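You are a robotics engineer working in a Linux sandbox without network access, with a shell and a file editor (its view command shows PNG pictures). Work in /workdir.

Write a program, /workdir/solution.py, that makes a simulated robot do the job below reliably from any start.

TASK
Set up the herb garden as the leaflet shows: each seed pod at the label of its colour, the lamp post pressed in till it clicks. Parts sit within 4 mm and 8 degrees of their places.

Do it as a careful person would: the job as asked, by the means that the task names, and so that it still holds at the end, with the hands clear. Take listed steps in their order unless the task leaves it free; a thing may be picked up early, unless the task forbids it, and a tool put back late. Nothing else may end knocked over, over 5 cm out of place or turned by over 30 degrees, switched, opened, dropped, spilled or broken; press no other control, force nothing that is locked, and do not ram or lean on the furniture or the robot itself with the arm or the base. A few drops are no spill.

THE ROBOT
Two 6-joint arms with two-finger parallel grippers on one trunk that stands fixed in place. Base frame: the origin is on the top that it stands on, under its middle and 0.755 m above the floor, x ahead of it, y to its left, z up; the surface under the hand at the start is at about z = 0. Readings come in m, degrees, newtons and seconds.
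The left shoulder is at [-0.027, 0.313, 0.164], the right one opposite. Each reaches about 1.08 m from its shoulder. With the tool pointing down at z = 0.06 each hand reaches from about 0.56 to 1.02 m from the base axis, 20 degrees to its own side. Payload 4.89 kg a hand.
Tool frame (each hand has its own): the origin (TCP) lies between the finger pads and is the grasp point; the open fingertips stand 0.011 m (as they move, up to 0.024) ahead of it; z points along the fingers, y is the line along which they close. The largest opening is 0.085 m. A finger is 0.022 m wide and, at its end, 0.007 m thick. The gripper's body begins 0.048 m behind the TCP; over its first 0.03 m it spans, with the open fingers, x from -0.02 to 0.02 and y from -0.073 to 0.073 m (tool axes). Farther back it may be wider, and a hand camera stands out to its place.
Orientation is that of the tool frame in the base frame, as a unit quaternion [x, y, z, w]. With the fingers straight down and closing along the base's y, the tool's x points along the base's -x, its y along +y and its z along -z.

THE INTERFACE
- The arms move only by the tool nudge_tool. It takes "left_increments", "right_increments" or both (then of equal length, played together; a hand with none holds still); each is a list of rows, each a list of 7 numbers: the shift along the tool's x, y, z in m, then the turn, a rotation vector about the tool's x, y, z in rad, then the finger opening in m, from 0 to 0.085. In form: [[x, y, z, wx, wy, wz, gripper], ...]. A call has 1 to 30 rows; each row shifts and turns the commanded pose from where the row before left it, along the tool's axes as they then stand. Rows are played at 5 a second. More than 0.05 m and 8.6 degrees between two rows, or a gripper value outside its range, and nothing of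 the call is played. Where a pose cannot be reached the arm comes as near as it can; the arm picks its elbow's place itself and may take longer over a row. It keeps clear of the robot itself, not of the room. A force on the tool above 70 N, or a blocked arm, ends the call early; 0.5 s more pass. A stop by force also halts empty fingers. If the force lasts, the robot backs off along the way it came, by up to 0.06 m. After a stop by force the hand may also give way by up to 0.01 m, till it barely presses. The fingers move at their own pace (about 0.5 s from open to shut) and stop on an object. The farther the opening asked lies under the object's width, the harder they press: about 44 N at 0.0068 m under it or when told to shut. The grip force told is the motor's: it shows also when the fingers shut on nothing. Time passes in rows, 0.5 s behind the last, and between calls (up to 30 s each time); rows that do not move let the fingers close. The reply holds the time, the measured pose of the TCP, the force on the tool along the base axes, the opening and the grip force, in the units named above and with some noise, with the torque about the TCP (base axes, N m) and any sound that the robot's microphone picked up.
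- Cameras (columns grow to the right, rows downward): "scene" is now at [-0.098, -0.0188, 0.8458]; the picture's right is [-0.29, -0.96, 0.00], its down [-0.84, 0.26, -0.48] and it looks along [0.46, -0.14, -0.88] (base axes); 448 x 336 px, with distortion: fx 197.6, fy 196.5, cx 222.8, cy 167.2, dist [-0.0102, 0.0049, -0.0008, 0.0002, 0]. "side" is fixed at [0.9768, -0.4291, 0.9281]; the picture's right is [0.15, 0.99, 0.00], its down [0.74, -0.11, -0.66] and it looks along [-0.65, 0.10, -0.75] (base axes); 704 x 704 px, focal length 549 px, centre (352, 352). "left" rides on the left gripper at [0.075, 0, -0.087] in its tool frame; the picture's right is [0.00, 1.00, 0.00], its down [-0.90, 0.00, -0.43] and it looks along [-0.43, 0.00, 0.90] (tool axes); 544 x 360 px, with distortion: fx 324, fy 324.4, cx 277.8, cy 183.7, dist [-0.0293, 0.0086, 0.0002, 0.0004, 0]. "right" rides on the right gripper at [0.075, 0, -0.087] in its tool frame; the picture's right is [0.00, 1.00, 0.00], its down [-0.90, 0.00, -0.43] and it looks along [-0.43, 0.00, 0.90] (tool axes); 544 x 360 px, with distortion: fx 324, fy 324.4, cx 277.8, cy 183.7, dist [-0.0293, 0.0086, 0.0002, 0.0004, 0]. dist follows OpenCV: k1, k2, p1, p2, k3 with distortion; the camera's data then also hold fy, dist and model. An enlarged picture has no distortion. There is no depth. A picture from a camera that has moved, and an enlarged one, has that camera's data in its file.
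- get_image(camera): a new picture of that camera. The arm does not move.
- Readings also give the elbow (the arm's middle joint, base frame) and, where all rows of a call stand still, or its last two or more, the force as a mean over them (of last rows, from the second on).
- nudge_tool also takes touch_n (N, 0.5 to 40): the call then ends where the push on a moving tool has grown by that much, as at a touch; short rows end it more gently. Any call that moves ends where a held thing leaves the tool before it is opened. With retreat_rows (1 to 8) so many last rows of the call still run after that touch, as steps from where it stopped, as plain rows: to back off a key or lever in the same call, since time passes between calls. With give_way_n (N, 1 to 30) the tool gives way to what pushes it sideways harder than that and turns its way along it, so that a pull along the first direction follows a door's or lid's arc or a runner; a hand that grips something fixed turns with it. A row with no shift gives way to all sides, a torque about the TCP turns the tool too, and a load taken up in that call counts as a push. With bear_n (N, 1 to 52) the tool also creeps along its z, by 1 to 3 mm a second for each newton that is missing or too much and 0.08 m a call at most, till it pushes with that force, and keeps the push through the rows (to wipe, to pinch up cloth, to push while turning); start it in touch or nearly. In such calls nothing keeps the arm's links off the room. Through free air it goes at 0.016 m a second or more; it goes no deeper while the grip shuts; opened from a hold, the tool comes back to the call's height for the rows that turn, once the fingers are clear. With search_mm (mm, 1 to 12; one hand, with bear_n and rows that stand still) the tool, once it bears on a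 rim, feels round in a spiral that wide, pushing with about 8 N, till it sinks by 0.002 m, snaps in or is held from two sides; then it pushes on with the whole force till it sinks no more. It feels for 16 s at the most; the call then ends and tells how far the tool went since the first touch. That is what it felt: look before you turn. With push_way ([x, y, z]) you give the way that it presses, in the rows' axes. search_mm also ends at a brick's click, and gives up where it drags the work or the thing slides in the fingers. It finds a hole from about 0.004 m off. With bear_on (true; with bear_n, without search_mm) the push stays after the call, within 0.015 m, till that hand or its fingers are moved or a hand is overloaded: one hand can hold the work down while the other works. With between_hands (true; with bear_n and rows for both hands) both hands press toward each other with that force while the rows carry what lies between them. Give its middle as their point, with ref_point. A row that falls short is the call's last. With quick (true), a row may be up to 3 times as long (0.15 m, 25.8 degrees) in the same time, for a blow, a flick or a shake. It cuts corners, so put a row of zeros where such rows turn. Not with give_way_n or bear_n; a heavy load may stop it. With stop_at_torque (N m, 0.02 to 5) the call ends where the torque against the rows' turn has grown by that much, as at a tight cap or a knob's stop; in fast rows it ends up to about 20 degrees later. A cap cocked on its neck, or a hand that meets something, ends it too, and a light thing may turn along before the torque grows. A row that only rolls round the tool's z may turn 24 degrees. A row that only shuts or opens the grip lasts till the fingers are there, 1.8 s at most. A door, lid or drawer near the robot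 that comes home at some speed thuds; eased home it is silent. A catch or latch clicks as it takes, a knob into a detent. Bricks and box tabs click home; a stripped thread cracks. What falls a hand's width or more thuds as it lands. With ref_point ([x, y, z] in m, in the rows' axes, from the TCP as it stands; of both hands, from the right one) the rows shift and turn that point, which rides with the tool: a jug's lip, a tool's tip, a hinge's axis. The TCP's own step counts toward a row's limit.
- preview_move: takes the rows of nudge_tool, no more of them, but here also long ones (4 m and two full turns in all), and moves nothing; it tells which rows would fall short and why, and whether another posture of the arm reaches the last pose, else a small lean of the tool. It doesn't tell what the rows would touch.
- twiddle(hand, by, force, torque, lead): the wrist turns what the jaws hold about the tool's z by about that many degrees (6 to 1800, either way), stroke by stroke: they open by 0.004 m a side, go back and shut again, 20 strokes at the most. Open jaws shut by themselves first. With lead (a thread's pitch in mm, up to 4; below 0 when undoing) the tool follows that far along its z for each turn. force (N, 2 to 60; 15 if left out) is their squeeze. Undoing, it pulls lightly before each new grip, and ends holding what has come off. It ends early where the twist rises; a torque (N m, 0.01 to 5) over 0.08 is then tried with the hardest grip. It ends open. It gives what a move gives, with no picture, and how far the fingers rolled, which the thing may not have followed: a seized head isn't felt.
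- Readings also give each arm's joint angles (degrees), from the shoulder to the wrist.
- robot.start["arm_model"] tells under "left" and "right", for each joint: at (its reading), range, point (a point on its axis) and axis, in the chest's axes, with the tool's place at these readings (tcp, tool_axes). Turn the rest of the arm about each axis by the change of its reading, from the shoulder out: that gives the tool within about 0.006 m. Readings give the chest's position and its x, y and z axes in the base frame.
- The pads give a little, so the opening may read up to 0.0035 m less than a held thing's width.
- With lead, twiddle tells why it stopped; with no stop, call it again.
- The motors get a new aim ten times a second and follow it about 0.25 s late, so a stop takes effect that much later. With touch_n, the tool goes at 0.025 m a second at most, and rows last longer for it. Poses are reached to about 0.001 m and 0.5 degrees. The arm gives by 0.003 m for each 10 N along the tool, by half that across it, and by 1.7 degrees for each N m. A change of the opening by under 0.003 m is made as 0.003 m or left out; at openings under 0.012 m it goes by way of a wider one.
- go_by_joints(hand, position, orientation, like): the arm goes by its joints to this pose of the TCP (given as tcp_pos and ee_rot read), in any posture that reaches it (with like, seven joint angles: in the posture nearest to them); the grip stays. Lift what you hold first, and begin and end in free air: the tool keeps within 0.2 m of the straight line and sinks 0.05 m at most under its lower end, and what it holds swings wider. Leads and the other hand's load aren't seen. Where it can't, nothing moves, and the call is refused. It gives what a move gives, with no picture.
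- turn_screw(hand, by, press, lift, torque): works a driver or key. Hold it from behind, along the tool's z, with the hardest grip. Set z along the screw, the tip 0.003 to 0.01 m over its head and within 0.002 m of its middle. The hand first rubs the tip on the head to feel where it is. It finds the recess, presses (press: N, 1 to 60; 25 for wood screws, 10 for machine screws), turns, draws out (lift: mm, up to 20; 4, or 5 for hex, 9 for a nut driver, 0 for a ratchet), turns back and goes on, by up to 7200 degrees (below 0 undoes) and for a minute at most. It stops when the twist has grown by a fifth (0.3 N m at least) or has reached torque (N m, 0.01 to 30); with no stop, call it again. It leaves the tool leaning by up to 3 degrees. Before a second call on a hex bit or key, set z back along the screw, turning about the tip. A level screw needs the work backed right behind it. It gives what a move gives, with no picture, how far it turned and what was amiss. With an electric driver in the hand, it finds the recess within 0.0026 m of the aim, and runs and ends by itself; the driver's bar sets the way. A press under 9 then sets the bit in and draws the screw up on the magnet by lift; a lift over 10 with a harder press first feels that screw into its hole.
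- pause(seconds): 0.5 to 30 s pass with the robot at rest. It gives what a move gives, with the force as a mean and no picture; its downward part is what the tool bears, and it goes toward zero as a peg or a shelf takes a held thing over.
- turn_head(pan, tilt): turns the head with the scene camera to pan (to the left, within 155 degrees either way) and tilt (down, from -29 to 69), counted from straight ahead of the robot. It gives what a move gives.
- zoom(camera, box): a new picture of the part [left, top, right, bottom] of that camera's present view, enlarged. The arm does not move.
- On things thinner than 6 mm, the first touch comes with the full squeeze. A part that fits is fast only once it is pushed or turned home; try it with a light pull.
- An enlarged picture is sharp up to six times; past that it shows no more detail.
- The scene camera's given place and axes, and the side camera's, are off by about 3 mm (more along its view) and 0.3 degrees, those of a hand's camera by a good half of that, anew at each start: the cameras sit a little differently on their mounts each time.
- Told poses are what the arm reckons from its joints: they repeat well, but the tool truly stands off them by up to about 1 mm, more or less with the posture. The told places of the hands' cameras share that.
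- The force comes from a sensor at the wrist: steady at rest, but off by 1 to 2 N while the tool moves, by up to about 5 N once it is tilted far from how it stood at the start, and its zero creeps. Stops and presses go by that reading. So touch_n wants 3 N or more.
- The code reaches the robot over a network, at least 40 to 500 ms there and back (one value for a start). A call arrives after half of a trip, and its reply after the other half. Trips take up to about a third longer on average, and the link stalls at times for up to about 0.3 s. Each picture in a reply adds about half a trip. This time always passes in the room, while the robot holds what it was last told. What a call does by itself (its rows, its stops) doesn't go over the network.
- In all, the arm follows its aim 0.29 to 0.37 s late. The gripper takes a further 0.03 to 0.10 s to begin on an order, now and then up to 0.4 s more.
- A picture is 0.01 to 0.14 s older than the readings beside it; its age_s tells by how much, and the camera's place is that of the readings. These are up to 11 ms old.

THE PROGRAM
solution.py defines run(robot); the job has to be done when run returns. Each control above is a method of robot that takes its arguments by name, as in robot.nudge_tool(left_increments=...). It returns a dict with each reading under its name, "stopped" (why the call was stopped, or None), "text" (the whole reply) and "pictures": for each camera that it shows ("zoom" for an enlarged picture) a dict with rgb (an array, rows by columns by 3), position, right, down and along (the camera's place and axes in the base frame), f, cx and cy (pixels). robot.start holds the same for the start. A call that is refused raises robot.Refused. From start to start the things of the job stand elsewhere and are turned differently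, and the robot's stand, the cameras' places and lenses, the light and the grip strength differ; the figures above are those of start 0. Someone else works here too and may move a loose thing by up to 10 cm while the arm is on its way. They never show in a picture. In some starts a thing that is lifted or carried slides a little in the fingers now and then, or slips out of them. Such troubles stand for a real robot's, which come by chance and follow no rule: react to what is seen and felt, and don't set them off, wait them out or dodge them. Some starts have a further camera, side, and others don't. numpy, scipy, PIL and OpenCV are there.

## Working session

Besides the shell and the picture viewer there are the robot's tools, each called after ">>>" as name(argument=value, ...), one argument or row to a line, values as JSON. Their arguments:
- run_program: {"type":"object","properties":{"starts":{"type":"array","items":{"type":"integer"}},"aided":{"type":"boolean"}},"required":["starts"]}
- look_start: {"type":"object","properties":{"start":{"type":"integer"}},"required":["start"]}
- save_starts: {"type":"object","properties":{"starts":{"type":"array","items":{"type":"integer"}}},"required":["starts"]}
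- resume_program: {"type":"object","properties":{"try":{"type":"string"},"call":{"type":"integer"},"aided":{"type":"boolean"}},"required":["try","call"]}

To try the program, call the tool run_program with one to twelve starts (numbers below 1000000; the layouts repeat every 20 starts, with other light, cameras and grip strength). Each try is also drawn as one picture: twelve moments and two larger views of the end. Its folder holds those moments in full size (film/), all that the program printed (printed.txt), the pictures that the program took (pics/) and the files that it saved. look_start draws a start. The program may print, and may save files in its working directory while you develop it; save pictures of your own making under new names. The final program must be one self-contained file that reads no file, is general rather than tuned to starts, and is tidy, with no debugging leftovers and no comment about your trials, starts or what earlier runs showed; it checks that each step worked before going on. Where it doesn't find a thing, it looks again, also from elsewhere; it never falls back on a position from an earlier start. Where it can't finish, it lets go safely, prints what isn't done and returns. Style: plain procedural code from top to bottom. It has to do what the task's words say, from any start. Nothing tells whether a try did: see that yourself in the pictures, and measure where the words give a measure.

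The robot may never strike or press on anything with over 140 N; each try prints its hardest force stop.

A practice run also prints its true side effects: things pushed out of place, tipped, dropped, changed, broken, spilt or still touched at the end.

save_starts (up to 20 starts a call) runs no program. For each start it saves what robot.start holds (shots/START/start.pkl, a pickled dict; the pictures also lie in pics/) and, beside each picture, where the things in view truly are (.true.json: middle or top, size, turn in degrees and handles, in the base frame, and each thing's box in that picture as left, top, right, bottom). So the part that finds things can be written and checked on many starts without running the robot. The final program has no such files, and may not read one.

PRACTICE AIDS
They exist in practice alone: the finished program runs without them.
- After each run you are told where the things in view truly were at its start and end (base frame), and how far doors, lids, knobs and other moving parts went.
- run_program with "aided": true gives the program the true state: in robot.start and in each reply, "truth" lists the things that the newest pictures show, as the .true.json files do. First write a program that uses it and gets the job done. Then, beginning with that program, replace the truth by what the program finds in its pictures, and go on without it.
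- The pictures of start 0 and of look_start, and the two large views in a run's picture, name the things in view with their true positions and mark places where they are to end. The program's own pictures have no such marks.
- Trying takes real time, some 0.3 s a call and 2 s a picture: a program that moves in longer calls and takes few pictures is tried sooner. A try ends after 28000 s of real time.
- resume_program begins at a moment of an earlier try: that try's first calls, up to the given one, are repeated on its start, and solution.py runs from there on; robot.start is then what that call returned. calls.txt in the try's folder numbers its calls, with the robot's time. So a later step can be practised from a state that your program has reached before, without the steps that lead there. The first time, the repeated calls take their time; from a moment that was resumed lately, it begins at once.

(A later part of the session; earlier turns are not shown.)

```bash
cd /workdir && cat src/a_vision.py
```

```text
"""Set up the herb garden as the leaflet shows.

Lengths are in mm, angles in degrees, and poses are 4 x 4 matrices in the base frame. Parts are found
by matching the edges of their shapes in the hand cameras' pictures.
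"""
import itertools

import cv2
import numpy as np
from scipy.spatial.transform import Rotation


# ---------------------------------------------------------------- poses

def pose(point=(0, 0, 0), yaw=0, pitch=0, roll=0):
    result = np.eye(4)
    result[:3, :3] = Rotation.from_euler("ZYX", [yaw, pitch, roll], degrees=True).as_matrix()
    result[:3, 3] = point
    return result


def twist(step):
    """The pose for a shift (first three numbers) and a rotation vector (last three)."""
    result = pose(step[:3])
    result[:3, :3] = Rotation.from_rotvec(step[3:], degrees=True).as_matrix()
    return result


def untwist(frame):
    return np.r_[frame[:3, 3], Rotation.from_matrix(frame[:3, :3]).as_rotvec(degrees=True)]


def inverse(frame):
    return np.linalg.inv(frame)


def carried(frame, points):
    return np.asarray(points, float) @ frame[:3, :3].T + frame[:3, 3]


def shifted(frame, by):
    result = frame.copy()
    result[:3, 3] += by
    return result


def raised(frame, by):
    return shifted(frame, (0, 0, by))


def yaw_of(frame):
    return np.degrees(np.arctan2(frame[1, 0], frame[0, 0]))


def tilt_of(frame):
    return np.degrees(np.arccos(np.clip(frame[2, 2], -1, 1)))


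def wrapped(angle):
    return (angle + 180) % 360 - 180


def apart(one, other):
    """The level distance between two poses."""
    return np.linalg.norm(one[:2, 3] - other[:2, 3])


# ---------------------------------------------------------------- shapes

def line(start, end, pitch):
    """Points along a straight edge, each followed by the edge's direction."""
    start, span = np.array(start, float), np.subtract(end, start)
    count = max(3, int(np.linalg.norm(span) / pitch))
    points = start + (np.arange(count)[:, None] + 0.5) / count * span
    return np.c_[points, np.tile(span / np.linalg.norm(span), (count, 1))]


def ring(radius, z, pitch, x=0, y=0):
    angle = np.linspace(0, 2 * np.pi, max(12, int(2 * np.pi * radius / pitch)), endpoint=False)
    cos, sin = np.cos(angle), np.sin(angle)
    return np.c_[x + radius * cos, y + radius * sin, z + 0 * cos, -sin, cos, 0 * cos]


def rectangle(x0, x1, y0, y1, z, pitch, corner=0.5):
    return np.vstack([line((x0 + corner, y, z), (x1 - corner, y, z), pitch) for y in (y0, y1)]
                     + [line((x, y0 + corner, z), (x, y1 - corner, z), pitch) for x in (x0, x1)])


def box_edges(x0, x1, y0, y1, z0, z1, pitch):
    return np.vstack([rectangle(x0, x1, y0, y1, z, pitch) for z in (z0, z1)]
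                     + [line((x, y, z0), (x, y, z1), pitch) for x in (x0, x1) for y in (y0, y1)])


def box(x0, x1, y0, y1, z0, z1):
    """A convex solid: one row (outward normal, distance from the origin) for each face."""
    return np.tile(np.c_[np.vstack([np.eye(3), -np.eye(3)]), [x1, y1, z1, -x0, -y0, -z0]], (3, 1))


def cone(r0, z0, r1, z1):
    angle = np.arange(16) * np.pi / 8
    slope = (r1 - r0) / (z1 - z0)
    sides = np.c_[np.cos(angle), np.sin(angle), np.full(16, -slope), np.full(16, 0.98 * (r0 - slope * z0))]
    return np.vstack([sides / np.hypot(1, slope), [0, 0, 1, z1], [0, 0, -1, -z0]])


def shape(edges, boxes=(), cones=(), flanks=None, **facts):
    """A part: its sharp edges, the solids that fill it, and the round flanks that show an outline."""
    return dict(edges=np.vstack(edges), solids=np.array([box(*b) for b in boxes] + [cone(*c) for c in cones]),
                flanks=cones if flanks is None else flanks, **facts)


def solids_at(solids, frame):
    normals = solids[..., :3] @ frame[:3, :3].T
    return np.concatenate([normals, solids[..., 3:] + normals @ frame[:3, 3:]], -1)


HOLES = [(x, 17.8) for x in (-112, -56, 0, 56, 112)]
GAUGE_HOLE = (84, -13.2)
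SOCKET = (0, 72.2)
PEN = (-96, -12.2)
NOTHING = np.zeros((0, 18, 4))

# Each part's origin is under its middle (the lamp's is under its sleeve); its x runs along the tank.
# "size" is its radius seen from above, "period" the turn after which it looks the same (0 if round).
SHAPES = {
    "tank": shape(
        [rectangle(-149.7, 149.7, -59.9, 59.9, 76, 7, corner=8), rectangle(-12.2, 12.2, 62, 82.4, 69.5, 2.5),
         rectangle(-8.2, 8.2, 66, 78.4, 69.5, 2.5), rectangle(-120, -72, -31.2, 6.8, 10.5, 6)],
        [(-149, 149, -59.5, -57, 0, 75.5), (-149, 149, 57, 59.5, 0, 75.5), (-149.3, -147, -59, 59, 0, 75.5),
         (147, 149.3, -59, 59, 0, 75.5), (-12.2, 12.2, 60, 82.4, 25, 69.5)],
        size=162, height=76, period=360),
    "circulator": shape(
        [box_edges(-20, 20, -15, 15, 0, 30, 2.5), ring(4, 38, 2)],
        [(-20, 20, -15, 15, 0, 30)], [(4.4, 30, 4.4, 38)], size=25, height=38, period=180),
    "deck": shape(
        [rectangle(-150, 150, -60, 60, 11, 8), ring(6.5, 11, 1.5, *GAUGE_HOLE)]
        + [ring(17, 11, 4, *hole) for hole in HOLES]
        + [rectangle(x - 23, x + 23, -53, -39.6, 26.2, 6) for x, _ in HOLES],
        [(-150, 150, -60, 60, 6, 11), (-137, 137, -55, -37, 11, 26)], size=162, height=26, period=360),
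    "gauge": shape(
        [ring(7.5, 65, 1.5), ring(9.3, 48, 1.5), ring(5.3, 0.3, 1.5)],
        cones=[(6, 1.5, 6, 48), (9.3, 48, 9.3, 63)], size=10, height=65, period=0),
    "basket": shape(
        [ring(17.4, 47, 3), ring(14.5, 47, 3), ring(21.4, 37, 3), ring(21.4, 34, 3), ring(11.7, 0, 3)],
        cones=[(11.7, 0, 16.5, 34), (21.4, 34, 21.4, 37), (17.4, 37, 17.4, 47)], size=22, height=47, period=0),
    "pod": shape(
        [ring(11.5, 56, 2), ring(4, 56, 1.5), ring(12.45, 34, 2), ring(8.3, 0, 2)],
        cones=[(8.3, 0, 12, 34), (12.45, 34, 12.45, 55)], size=13, height=56, period=0),
    "dome": shape(
        [ring(20.9, 0, 2)], cones=[(21, 0, 21, 36)], flanks=[(21, 0, 21, 28)], size=21, height=36, period=0),
    "post": shape(
        [rectangle(-8, 8, -6, 6, z, 1.5) for z in (0, 190)]
        + [line((x, y, 0), (x, y, 190), 6) for x in (-7.9, 7.9) for y in (-5.9, 5.9)],
        [(-8, 8, -6, 6, 0, 190)], size=10, height=190, period=180),
    "lamp": shape(
        [rectangle(-135, 135, -73.5, -37.5, 31, 7), line((-10, 9.2, 33.5), (10, 9.2, 33.5), 2),
         rectangle(-11.35, 11.35, -9.35, 9.35, 0, 2)]
        + [line((x, -36, 33.5), (x, 8, 33.5), 3) for x in (-11.2, 11.2)]
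        + [line((x, y, 0), (x, y, 22), 2.5) for x in (-11.3, 11.3) for y in (-9.3, 9.3)],
        [(-135, 135, -73.5, -37.5, 22, 31), (-11.2, 11.2, -38, 9.2, 22, 33.5), (-11.35, 11.35, -9.35, 9.35, 0, 22)],
        size=154, height=34, period=360),
}


def fingertip(width):
    """How far the fingertips stand ahead of the TCP at this opening."""
    return np.sqrt(57.5 ** 2 - (width / 2 - 5.7) ** 2) - 33


def finger_boxes(width):
    """Pads, fingers and links at this opening, as boxes in the tool frame."""
    half, tip = width / 2, fingertip(width)
    boxes = [(-11, 11, half, half + 7, tip - 38, tip), (-8, 8, half + 7, half + 13, tip - 38, tip - 6),
             (-14, 14, half, half + 32, tip - 58, tip - 39)]
    return boxes + [(x0, x1, -y1, -y0, z0, z1) for x0, x1, y0, y1, z0, z1 in boxes]


# ---------------------------------------------------------------- matching shapes in pictures

def make_view(shot, mount, fingers):
    """A picture with its camera's pose, its colour gradients and the fingers that stand in it."""
    told = pose(1000 * np.asarray(shot["position"]))
    told[:3, :3] = Rotation.from_matrix(np.c_[shot["right"], shot["down"], shot["along"]]).as_matrix()
    smooth = cv2.GaussianBlur(shot["rgb"].astype(np.float32), (0, 0), 0.8)
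    du, dv = (cv2.Sobel(smooth, cv2.CV_32F, *order) / 8 for order in ((1, 0), (0, 1)))
    tensor = np.dstack([(du * du - dv * dv).sum(2), 2 * (du * dv).sum(2), (du * du + dv * dv).sum(2)])
    return dict(told=told, eye=told @ mount, f=shot["f"], centre=np.array([shot["cx"], shot["cy"]]) - 0.5,
                smooth=smooth, tensor=tensor, grain=max(1.0, np.sqrt(np.percentile(tensor[..., 2], 30))),
                fingers=fingers, responses={})


def project(view, points):
    local = carried(inverse(view["eye"]), points)
    return view["centre"] + view["f"] * local[..., :2] / np.maximum(local[..., 2:], 1)


def inside(view, pixels, margin=3):
    return ((pixels > margin) & (pixels < np.array(view["smooth"].shape[1::-1]) - 1 - margin)).all(-1)


def sample(image, pixels):
    pixels = np.float32(pixels)
    return cv2.remap(image, pixels[..., 0], pixels[..., 1], cv2.INTER_LINEAR, borderMode=cv2.BORDER_REPLICATE)


def hidden(points, eye, solids, margin):
    """Which points lie behind any of the solids, these being grown by the margin."""
    at_eye = solids[..., :3] @ eye - solids[..., 3] - margin
    change = (points @ solids[..., :3].reshape(-1, 3).T).reshape(len(points), *solids.shape[:2])
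    change -= solids[..., :3] @ eye
    share = -at_eye / np.where(abs(change) < 1e-9, 1e-9, change)
    entry = np.where(change < 0, share, 0).max(2)
    leave = np.minimum(np.where(change >= 0, share, 1).min(2), 1)
    return (entry < leave).any(1)


def outline(view, kind, frame, others=NOTHING):
    """The edge points of a part that the camera would see, and their directions."""
    part = SHAPES[kind]
    eye = carried(inverse(frame), view["eye"][:3, 3])
    edges = [part["edges"]]
    for r0, z0, r1, z1 in part["flanks"]:
        cosine = (r0 + (r1 - r0) / (z1 - z0) * (eye[2] - z0)) / max(np.hypot(*eye[:2]), 1e-6)
        if abs(cosine) < 0.9 and z1 - z0 > 5:
            for angle in np.arctan2(eye[1], eye[0]) + np.arccos(cosine) * np.array([1, -1]):
                cos, sin = np.cos(angle), np.sin(angle)
                edges.append(line((r0 * cos, r0 * sin, z0), (r1 * cos, r1 * sin, z1), 2.5))
    edges = np.vstack(edges)
    sight = edges[:, :3] - eye
    keep = abs((sight * edges[:, 3:]).sum(1)) < 0.985 * np.linalg.norm(sight, axis=1)
    if kind != "dome":
        keep &= ~hidden(edges[:, :3], eye, part["solids"], -0.4)
    points = carried(frame, edges[keep, :3])
    keep_too = ~hidden(points, view["eye"][:3, 3], others, -0.3)
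    return points[keep_too], edges[keep, 3:][keep_too] @ frame[:3, :3].T


def across(view, points, directions):
    """The pixels of edge points, and the unit normals of the edges there."""
    pixels = project(view, points)
    along = project(view, points + 0.1 * directions) - pixels
    along /= np.linalg.norm(along, axis=1, keepdims=True) + 1e-12
    return pixels, np.c_[-along[:, 1], along[:, 0]]


def nearest_edges(view, kind, frame, reach, others):
    """For each visible edge point of the part: the normal in the picture, how many pixels along it
    a like edge lies (within reach, in mm), whether there is one, and the pixels per mm there."""
    points, directions = outline(view, kind, frame, others)
    pixels, normals = across(view, points, directions)
    keep = inside(view, pixels) & ~hidden(points, view["eye"][:3, 3], view["fingers"], 0.7)
    points, pixels, normals = points[keep], pixels[keep], normals[keep]
    if len(points) == 0:
        return points, normals, np.zeros(0), np.zeros(0, bool), np.zeros(0)
    scale = view["f"] / carried(inverse(view["eye"]), points)[:, 2]
    span = np.clip(reach * scale, 1.5, 20)[:, None]
    steps = np.arange(-np.ceil(span.max()) - 0.5, span.max() + 1, 0.5)
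    tensor = sample(view["tensor"], pixels[:, None] + steps[:, None] * normals[:, None])
    double = np.c_[normals[:, 0] ** 2 - normals[:, 1] ** 2, 2 * normals[:, 0] * normals[:, 1]]
    power = np.sqrt(np.maximum((tensor[..., :2] * double[:, None]).sum(2), 0))
    before, here, after = power[:, :-2], power[:, 1:-1], power[:, 2:]
    peak = ((here >= before) & (here > after) & (here > 2 * view["grain"]) & (abs(steps[1:-1]) <= span)
            & (here ** 2 > 0.7 * tensor[:, 1:-1, 2]))
    merit = peak * here / (here + 6 * view["grain"]) * np.exp(-(steps[1:-1] / span) ** 2)
    best = np.arange(len(points)), merit.argmax(1)
    bend = np.minimum(before[best] - 2 * here[best] + after[best], -1e-6)
    offsets = steps[1:-1][best[1]] + np.clip(0.25 * (before[best] - after[best]) / bend, -0.3, 0.3)
    return points, normals, offsets, peak[best], scale


def leverage(view, points, normals, pivot):
    """How many pixels edge points move along their normals for each mm and degree of a twist at the pivot."""
    local = carried(inverse(view["eye"]), points)
    depth = local[:, 2:]
    push = view["f"] / depth * np.c_[normals, -(normals * local[:, :2]).sum(1, keepdims=True) / depth]
    push = push @ view["eye"][:3, :3].T @ pivot[:3, :3]
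    return np.c_[push, np.radians(np.cross(carried(inverse(pivot), points), push))]


def solve(rows, offsets, found, tolerance, so_far, spread):
    """A robust least-squares step that keeps the sum of all steps within about the spread."""
    weights, step = found * 1.0, np.zeros(len(spread))
    for _ in range(4):
        weighted = rows.T * weights
        step = np.linalg.solve(weighted @ rows + np.diag(spread ** -2.0), weighted @ offsets - so_far / spread ** 2)
        weights = found / (1 + ((offsets - rows @ step) / tolerance) ** 2)
    return step


def fit(view, kind, frame, spread, reach=2.0, others=NOTHING, pivot=None):
    """Refine a part's pose. The spread says how far it may shift along and turn about the pivot's axes.
    Returns the pose and the share of its visible edges that the picture confirms."""
    pivot = pose(frame[:3, 3]) if pivot is None else pivot
    spread, total, moved = np.array(spread, float), np.zeros(6), frame
    for span in (reach, 0.7 * reach, 0.5 * reach, 0.8, 0.5):
        points, normals, offsets, found, scale = nearest_edges(view, kind, moved, span, others)
        if found.sum() < 12:
            return frame, 0.0
        tolerance = np.maximum(0.4, 0.35 * span * scale)
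        total += solve(leverage(view, points, normals, pivot), offsets, found, tolerance, total, spread)
        moved = pivot @ twist(total) @ inverse(pivot) @ frame
    points, _, offsets, found, scale = nearest_edges(view, kind, moved, 0.6, others)
    confirmed = found & (abs(offsets) < np.maximum(0.8, 0.5 * scale))
    return moved, confirmed.sum() / max(len(points), 0.3 * len(SHAPES[kind]["edges"]))


def responses(view, blur):
    """For eight edge directions: how clearly such an edge lies within so many pixels of each pixel."""
    if blur not in view["responses"]:
        tensor = view["tensor"]
        soft = tensor[..., :2] / (tensor[..., 2:] + (3 * view["grain"]) ** 2)
        kernel = cv2.getStructuringElement(cv2.MORPH_ELLIPSE, (2 * blur + 1, 2 * blur + 1))
        maps = np.array([cv2.dilate(np.maximum(soft @ np.float32([np.cos(a), np.sin(a)]), 0) ** 2, kernel)
                         for a in np.arange(8) * np.pi / 4])
        maps -= 0.6 * maps.mean(0)
        maps[:, [0, -1]] = maps[:, :, [0, -1]] = 0
        view["responses"][blur] = maps
    return view["responses"][blur]


def sweep(view, kind, frames, shifts, pitch, others=NOTHING, count=4):
    """Try the part at each of the frames under each of the shifts. Returns the best distinct poses."""
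    camera = inverse(view["eye"])
    depth = np.median([carried(camera, frame[:3, 3])[2] for frame in frames]) - SHAPES[kind]["height"] / 2
    maps = responses(view, int(np.clip(round(0.5 * pitch * view["f"] / max(depth, 50)), 1, 8)))
    moves = np.float32(shifts @ camera[:3, :3].T)
    ranked = []
    for frame in frames:
        points, directions = outline(view, kind, frame, others)
        if len(points) < 12:
            continue
        every = -(-len(points) // 90)
        points, directions = points[::every], directions[::every]
        normals = across(view, points, directions)[1]
        bins = np.round(np.arctan2(normals[:, 1], normals[:, 0]) / (np.pi / 8)).astype(int) % 8
        x, y, z = (np.float32(carried(camera, points))[None] + moves[:, None]).transpose(2, 0, 1)
        zoom = np.float32(view["f"]) / np.maximum(z, 1)
        u = np.clip(x * zoom + np.float32(view["centre"][0] + 0.5), 0, maps.shape[2] - 1).astype(np.int32)
        v = np.clip(y * zoom + np.float32(view["centre"][1] + 0.5), 0, maps.shape[1] - 1).astype(np.int32)
        scores = maps[bins, v, u].mean(1)
        for _ in range(min(count, 3)):
            best = scores.argmax()
            ranked.append((scores[best], shifted(frame, shifts[best])))
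            scores[np.linalg.norm(shifts - shifts[best], axis=1) < 3 * pitch] = -1
    distinct = []
    marks = [(0, 0, 0), (0, 0, SHAPES[kind]["height"]), (SHAPES[kind]["size"] if SHAPES[kind]["period"] else 0, 0, 0)]
    for _, frame in sorted(ranked, key=lambda entry: -entry[0]):
        if all(abs(carried(frame, marks) - carried(other, marks)).max() > 2.5 * pitch for other in distinct):
            distinct.append(frame)
            if len(distinct) == count:
                break
    return distinct


def grid(half, pitch, first=(1, 0, 0), second=(0, 1, 0)):
    steps = np.arange(-(half // pitch), half // pitch + 1) * pitch
    return np.array([a * np.array(first) + b * np.array(second) for a in steps for b in steps], float)


STANDING = (20, 20, 1.0, 0.1, 0.1, 20)


def scan(view, kind, floor, others=NOTHING, count=12):
    """Search a whole picture for parts of a kind that stand upright at the floor's height."""
    part = SHAPES[kind]
    pitch, tile = (8, 240) if part["size"] > 100 else (3, 90)
    turn = np.degrees(1.2 * pitch / part["size"])
    yaws = np.linspace(0, part["period"], int(part["period"] / turn) or 1, endpoint=False)
    frames = []
    for middle in grid(720, tile) + (*view["eye"][:2, 3], floor):
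        corners = middle + grid(tile / 2, tile / 2) + (0, 0, part["height"])
        if inside(view, project(view, corners)).any():
            frames += [pose(middle, yaw) for yaw in yaws]
    rough = sweep(view, kind, frames, grid(tile / 2, pitch), pitch, others, count)
    return sorted((fit(view, kind, frame, STANDING, 1.2 * pitch, others) for frame in rough), key=lambda hit: -hit[1])
```

```bash
cd /workdir && cat src/b_motion.py dev/debug.py dev/off.py dev/survey_task.py dev/t1.py
```

```text
# ---------------------------------------------------------------- arms and cameras

SIDES = {"left": 1, "right": -1}
WRIST_BACK, WRIST_ASIDE = 242, 134
WIDE = 85
NOMINAL_CAMERA = pose((75, 0, -87)) @ pose(pitch=-25.59) @ pose(yaw=90)
state = {}


def begin(robot):
    start = robot.start
    state.update(robot=robot, reading=start, lens=start["pictures"], mount={hand: np.eye(4) for hand in SIDES},
                 opening={hand: WIDE for hand in SIDES}, loose=[], placed={}, stands=[])
    state["aim"] = {hand: measured(hand) for hand in SIDES}
    state["base"] = {hand: 1000 * np.add(start["arm_model"][hand]["point"][0], start["chest position"])[:2]
                     for hand in SIDES}


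def measured(hand):
    result = pose(1000 * np.array(state["reading"][hand + "_tcp_pos"]))
    result[:3, :3] = Rotation.from_quat(state["reading"][hand + "_ee_rot"]).as_matrix()
    return result


def width_of(hand):
    return 1000 * state["reading"][hand + "_width"]


def tool(point, yaw=0, lean=0):
    """A hand that points down. With a lean it tips about its closing line, the wrist away from the camera."""
    return pose(point, yaw, lean) @ np.diag([-1.0, 1, -1, 1])


def from_base(hand, frame):
    return carried(frame, (0, 0, -WRIST_BACK))[:2] - state["base"][hand]


def arm_bearing(hand, frame):
    x, y = from_base(hand, frame)
    return np.degrees(np.arctan2(y, x) + SIDES[hand] * np.arcsin(min(1, WRIST_ASIDE / np.hypot(x, y))))


def wrist_turn(hand, frame):
    """How far the last joint stands from the middle of its range."""
    return wrapped(np.degrees(np.arctan2(-frame[0, 1], frame[1, 1])) - arm_bearing(hand, frame))


def rows_through(hand, targets, opening, stride, turn=8.0, rest=1):
    """Rows that lead through the targets, turning the way that the last joint allows."""
    rows, here = [], state["aim"][hand]
    for target in targets:
        spin = (wrist_turn(hand, target) + arm_bearing(hand, target)
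                - wrist_turn(hand, here) - arm_bearing(hand, here))
        shift = target[:3, 3] - here[:3, 3]
        tip = np.r_[0, 0, 0, untwist(inverse(pose(yaw=spin) @ here) @ target)[3:]]
        count = int(max(np.linalg.norm(shift) / stride, (abs(spin) + np.linalg.norm(tip)) / turn)) + 1
        first = here
        for share in np.arange(1, count + 1) / count:
            onward = pose(yaw=share * spin) @ first @ twist(share * tip)
            onward[:3, 3] = first[:3, 3] + share * shift
            step = untwist(inverse(here) @ onward)
            rows.append([*(step[:3] / 1000).tolist(), *np.radians(step[3:]).tolist(), opening / 1000])
            here = onward
        rows += [[0.0] * 6 + [opening / 1000]] * rest
    return rows


def play(hand, rows, **options):
    """Play rows. Returns whether they all ran without a stop."""
    for first in range(0, len(rows), 30):
        state["reading"] = state["robot"].nudge_tool(**{hand + "_increments": rows[first:first + 30]}, **options)
        if state["reading"]["stopped"] or "out of reach" in state["reading"]["text"]:
            state["aim"][hand] = measured(hand)
            return False
    return True


def move(hand, *targets, opening=None, stride=40, **options):
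    """Move through the targets, by so many mm a row. Returns whether the hand got there."""
    if opening is not None:
        state["opening"][hand] = opening
    rows = rows_through(hand, targets, state["opening"][hand], stride)
    state["aim"][hand] = targets[-1]
    return play(hand, rows, **options)


def set_fingers(hand, opening):
    state["opening"][hand] = opening
    play(hand, [[0.0] * 6 + [opening / 1000]] * 3)


def reachable(hand, targets):
    rows = rows_through(hand, targets, state["opening"][hand], 250, turn=60, rest=0)
    try:
        return "every row is in reach" in state["robot"].preview_move(**{hand + "_increments": rows})["text"]
    except state["robot"].Refused:
        return False


def camera_of(hand):
    return measured(hand) @ NOMINAL_CAMERA @ state["mount"][hand]


def look(hand, points=None, margin=25):
    """A view from the hand's camera: all of it, or enlarged round the given points."""
    lens = state["lens"][hand]
    size = np.array(lens["rgb"].shape[1::-1], float)
    middle, half = size / 2, size / 2
    if points is not None:
        pixels = project(dict(eye=camera_of(hand), f=lens["f"], centre=np.array([lens["cx"], lens["cy"]])), points)
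        low, high = pixels.min(0) - margin, pixels.max(0) + margin
        half = size / 2 * np.clip(((high - low) / size).max(), 0.2, 1)
        middle = np.clip((low + high) / 2, half, size - half)
    window = [int(round(value)) for value in (*(middle - half), *(middle + half))]
    shot = state["robot"].zoom(camera=hand, box=window)["pictures"]["zoom"]
    fingers = solids_at(np.array([box(*b) for b in finger_boxes(width_of(hand))]), measured(hand))
    return make_view(shot, state["mount"][hand], fingers)


def viewing(point, distance, yaw, lean=25.59):
    """The hand's pose at which its camera looks at the point from that far. By default it looks straight down."""
    camera = tool((0, 0, 0), yaw, lean) @ NOMINAL_CAMERA
    return tool(np.array(point) - distance * camera[:3, 2] - camera[:3, 3], yaw, lean)


# ---- debug hooks (dev only)
import pickle, time
np.set_printoptions(precision=2, suppress=True, linewidth=200)
LOG = []; VIEWS = []
_make_view, _fit, _play, _run = make_view, fit, play, run
def make_view(shot, mount, fingers):
    v = _make_view(shot, mount, fingers); v['id'] = len(VIEWS)
    VIEWS.append(dict(mount=mount, fingers=fingers, told=v['told'], f=shot['f'], cx=shot['cx'], reading={k: x for k, x in state['reading'].items() if k not in ('pictures', 'text', 'arm_model')}))
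    return v
def fit(view, kind, frame, spread, reach=2.0, others=NOTHING, pivot=None):
    r = _fit(view, kind, frame, spread, reach, others, pivot)
    LOG.append(dict(view=view['id'], kind=kind, guess=frame, result=r[0], q=r[1], others=others, spread=spread, reach=reach, pivot=pivot))
    return r
def play(hand, rows, **options):
    ok = _play(hand, rows, **options); r = state['reading']
    extra = [l for l in r['text'].split('\n') if not l.startswith(('left_', 'right_', 'chest', 'head pan', 'time_s', 'left joints', 'right joints', 'truth'))]
    if extra: print('    [%s t=%.0f]' % (hand, r['time_s']), np.array(r[hand + '_tcp_pos']) * 1000, r[hand + '_wrist_force'], ' | '.join(extra).replace("; the commanded pose now lies on the row's line, as far along as the tool got", '').replace('the force on the tool changed by as much as was asked', 'TOUCH')[:330])
    return ok
def dbg(*a): print('  .', *[np.round(x, 2) if isinstance(x, (float, np.ndarray, np.floating)) else x for x in a], '(v%d)' % (len(VIEWS) - 1))
def run(robot):
    try: _run(robot)
    finally:
        pickle.dump((VIEWS, LOG), open('log.pkl', 'wb'))
        print('END cpu', round(time.process_time()), 'views', len(VIEWS))
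import sys,json,glob,time,pickle
import numpy as np, cv2
np.set_printoptions(precision=2,suppress=True,linewidth=170)
exec(open('/workdir/src/a_vision.py').read())
sys.path.insert(0,'/workdir/dev')
from mont import mont
NOM=np.eye(4); NOM[:3,3]=(75,0,-87); NOM[:3,:3]=np.c_[[0,1,0],[-0.902,0,-0.4319],[-0.4319,0,0.902]]; NOM[:3,:3]=Rotation.from_matrix(NOM[:3,:3]).as_matrix()
def lv(f,mount=np.eye(4),w=85):
    c=json.load(open(f[:-4]+'.json')); rgb=cv2.imread(f)[...,::-1].copy()
    if 'dist' in c:
        K=np.array([[c['f'],0,c['cx']-.5],[0,c['fy'],c['cy']-.5],[0,0,1]]); K2=K.copy(); K2[1,1]=K[0,0]
        rgb=cv2.undistort(rgb,K,np.array(c['dist']),None,K2)
    c['rgb']=rgb
    v=make_view(c,mount,NOTHING); v['rgb']=rgb
    v['fingers']=solids_at(np.array([box(*b) for b in finger_boxes(w)]),v['told']@inverse(NOM)); return v
def overlay(v,items,sc=2,crop=None,size=None):
    im=cv2.resize(np.ascontiguousarray(v['rgb'][...,::-1]),None,fx=sc,fy=sc,interpolation=cv2.INTER_CUBIC); al=[]
    for it in items:
        kind,T=it[:2]; oth=it[3] if len(it)>3 else NOTHING
        P,n,o,f,s=nearest_edges(v,kind,T,0.6,oth); u=project(v,P); ok=f&(abs(o)<np.maximum(.8,.5*s)); al.append(u)
        for p,k in zip(u,ok): cv2.circle(im,tuple(np.round((p+.5)*sc-.5).astype(int)),1,(255,0,255) if k else (0,255,255),-1)
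        if len(it)>2 and len(u) and not crop: cv2.putText(im,str(it[2]),tuple(np.round(u.mean(0)*sc).astype(int)),0,0.45,(255,255,0),1)
    if crop and len(np.vstack(al)):
        u=np.vstack(al); lo=np.maximum(u.min(0)*sc-crop,0).astype(int); hi=(u.max(0)*sc+crop).astype(int); im=im[lo[1]:hi[1],lo[0]:hi[0]].copy()
    if size: s=size/max(im.shape[:2]); im=cv2.resize(im,None,fx=s,fy=s,interpolation=cv2.INTER_AREA)
    if crop and len(items[0])>2: cv2.putText(im,str(items[0][2]),(2,12),0,0.42,(255,255,0),1)
    return im

def run(robot):
    begin(robot)
    move('right', tool((200,-920,330)))
    move('left', viewing((375,150,0),450,90)); look('left')
    move('left', viewing((330,-140,0),450,0)); look('left')
    move('left', tool((330,560,350)))
    move('right', tool((400,-650,330)), viewing((390,-465,0),430,0)); look('right')
    move('right', viewing((330,-140,0),450,0)); look('right')
from off import *
cal=np.load('/workdir/tmp/cal0.npy')
ims=[]
for f,h,kinds in [('035_left',0,[('deck',6),('lamp',6),('post',6),('circulator',6),('gauge',6)]),('049_left',0,[('tank',0),('circulator',6),('gauge',6),('basket',6)]),('059_right',1,[('basket',6),('pod',6),('dome',6)])]:
    v=lv(f'/workdir/runs/005_start0/pics/{f}.png',twist(cal[h])); items=[]; print(f,v['grain'])
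    for k,z in kinds:
        t=time.time(); r=scan(v,k,z); print(k,round(time.time()-t,1),' '.join('(%.0f,%.0f,%.0f)%.2f'%(*T[:2,3],yaw_of(T),q) for T,q in r[:8]))
        items+=[(k,T,'%s%.2f'%(k[:2],q)) for T,q in r[:(5 if h else 1)]]
    ims.append(overlay(v,items,sc=1.5))
cv2.imwrite('/workdir/tmp/a.png',mont(ims,2))
```

```bash
cd /workdir && cat dev/mont.py && ls runs/007_start1 runs/007_start1/pics && python3 dev/mont.py tmp/a.png 4 0.85 runs/007_start{1,3,6,9,10}/pics/*zoom*.png; nproc; cat shots/1/pics/000_scene.true.json | head -c 1500
```

```text
import sys, numpy as np, cv2
def mont(ims, cols, size=None):
    if size: ims=[cv2.resize(i,size,interpolation=cv2.INTER_AREA if size[0]<i.shape[1] else cv2.INTER_CUBIC) for i in ims]
    h=max(i.shape[0] for i in ims); w=max(i.shape[1] for i in ims)
    rows=(len(ims)+cols-1)//cols
    M=np.zeros((rows*h,cols*w,3),np.uint8)
    for k,i in enumerate(ims):
        r,c=divmod(k,cols); M[r*h:r*h+i.shape[0],c*w:c*w+i.shape[1]]=i
    return M
if __name__=='__main__':
    out=sys.argv[1]; cols=int(sys.argv[2]); sc=float(sys.argv[3])
    ims=[]
    for f in sys.argv[4:]:
        i=cv2.imread(f); i=cv2.resize(i,None,fx=sc,fy=sc,interpolation=cv2.INTER_AREA if sc<1 else cv2.INTER_CUBIC)
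        cv2.putText(i,'/'.join(f.split('/')[-3:]),(3,12),0,0.4,(0,255,255),1); ims.append(i)
    cv2.imwrite(out,mont(ims,cols))
runs/007_start1:
calls.txt
film
film.png
log.pkl
pics
printed.txt
solution.py

runs/007_start1/pics:
000_left.json
000_left.png
000_right.json
000_right.png
000_scene.json
000_scene.png
000_side.json
000_side.png
004_zoom.json
004_zoom.png
006_zoom.json
006_zoom.png
010_zoom.json
010_zoom.png
013_zoom.json
013_zoom.png
2
{"time_s": 0.0, "things": [{"name": "herb garden tank", "centre": [0.287, -0.16, 0.038], "size": [0.3, 0.144, 0.076], "yaw": 33.0, "tilt": 0, "foot_top_z": [0.0, 0.076], "box": [196, 133, 269, 203]}, {"name": "water circulator", "centre": [0.25, 0.067, 0.025], "size": [0.04, 0.03, 0.038], "yaw": 0.0, "tilt": 0, "foot_top_z": [0.006, 0.044], "box": [172, 186, 182, 200]}, {"name": "planting deck", "centre": [0.375, 0.231, 0.019], "size": [0.3, 0.12, 0.026], "yaw": -180.0, "tilt": 0, "foot_top_z": [0.006, 0.032], "box": [115, 143, 152, 215]}, {"name": "water gauge", "centre": [0.315, 0.067, 0.039], "size": [0.019, 0.018, 0.065], "yaw": -90.0, "tilt": 0, "foot_top_z": [0.006, 0.071], "box": [170, 171, 176, 179]}, {"name": "net basket", "centre": [0.247, -0.38, 0.03], "size": [0.043, 0.041, 0.047], "yaw": -90.0, "tilt": 0, "foot_top_z": [0.006, 0.053]}, {"name": "sprouting dome", "centre": [0.247, -0.55, 0.024], "size": [0.042, 0.042, 0.036], "yaw": -90.0, "tilt": 0, "foot_top_z": [0.006, 0.042]}, {"name": "net basket", "centre": [0.311, -0.359, 0.03], "size": [0.043, 0.041, 0.047], "yaw": -118.0, "tilt": 0, "foot_top_z": [0.006, 0.053], "box": [271, 147, 281, 159]}, {"name": "sprouting dome", "centre": [0.311, -0.55, 0.024], "size": [0.042, 0.042, 0.036], "yaw": -90.0, "tilt": 0, "foot_top_z": [0.006, 0.042]}, {"name": "net basket",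 "centre": [0.375, -0.38, 0.03], "size": [0.043, 0.041, 0.047], "yaw": -90.0, "tilt": 0, "foot_top_z": [0.006, 0.053], "box": [270, 134, 281, 146]}, {
```

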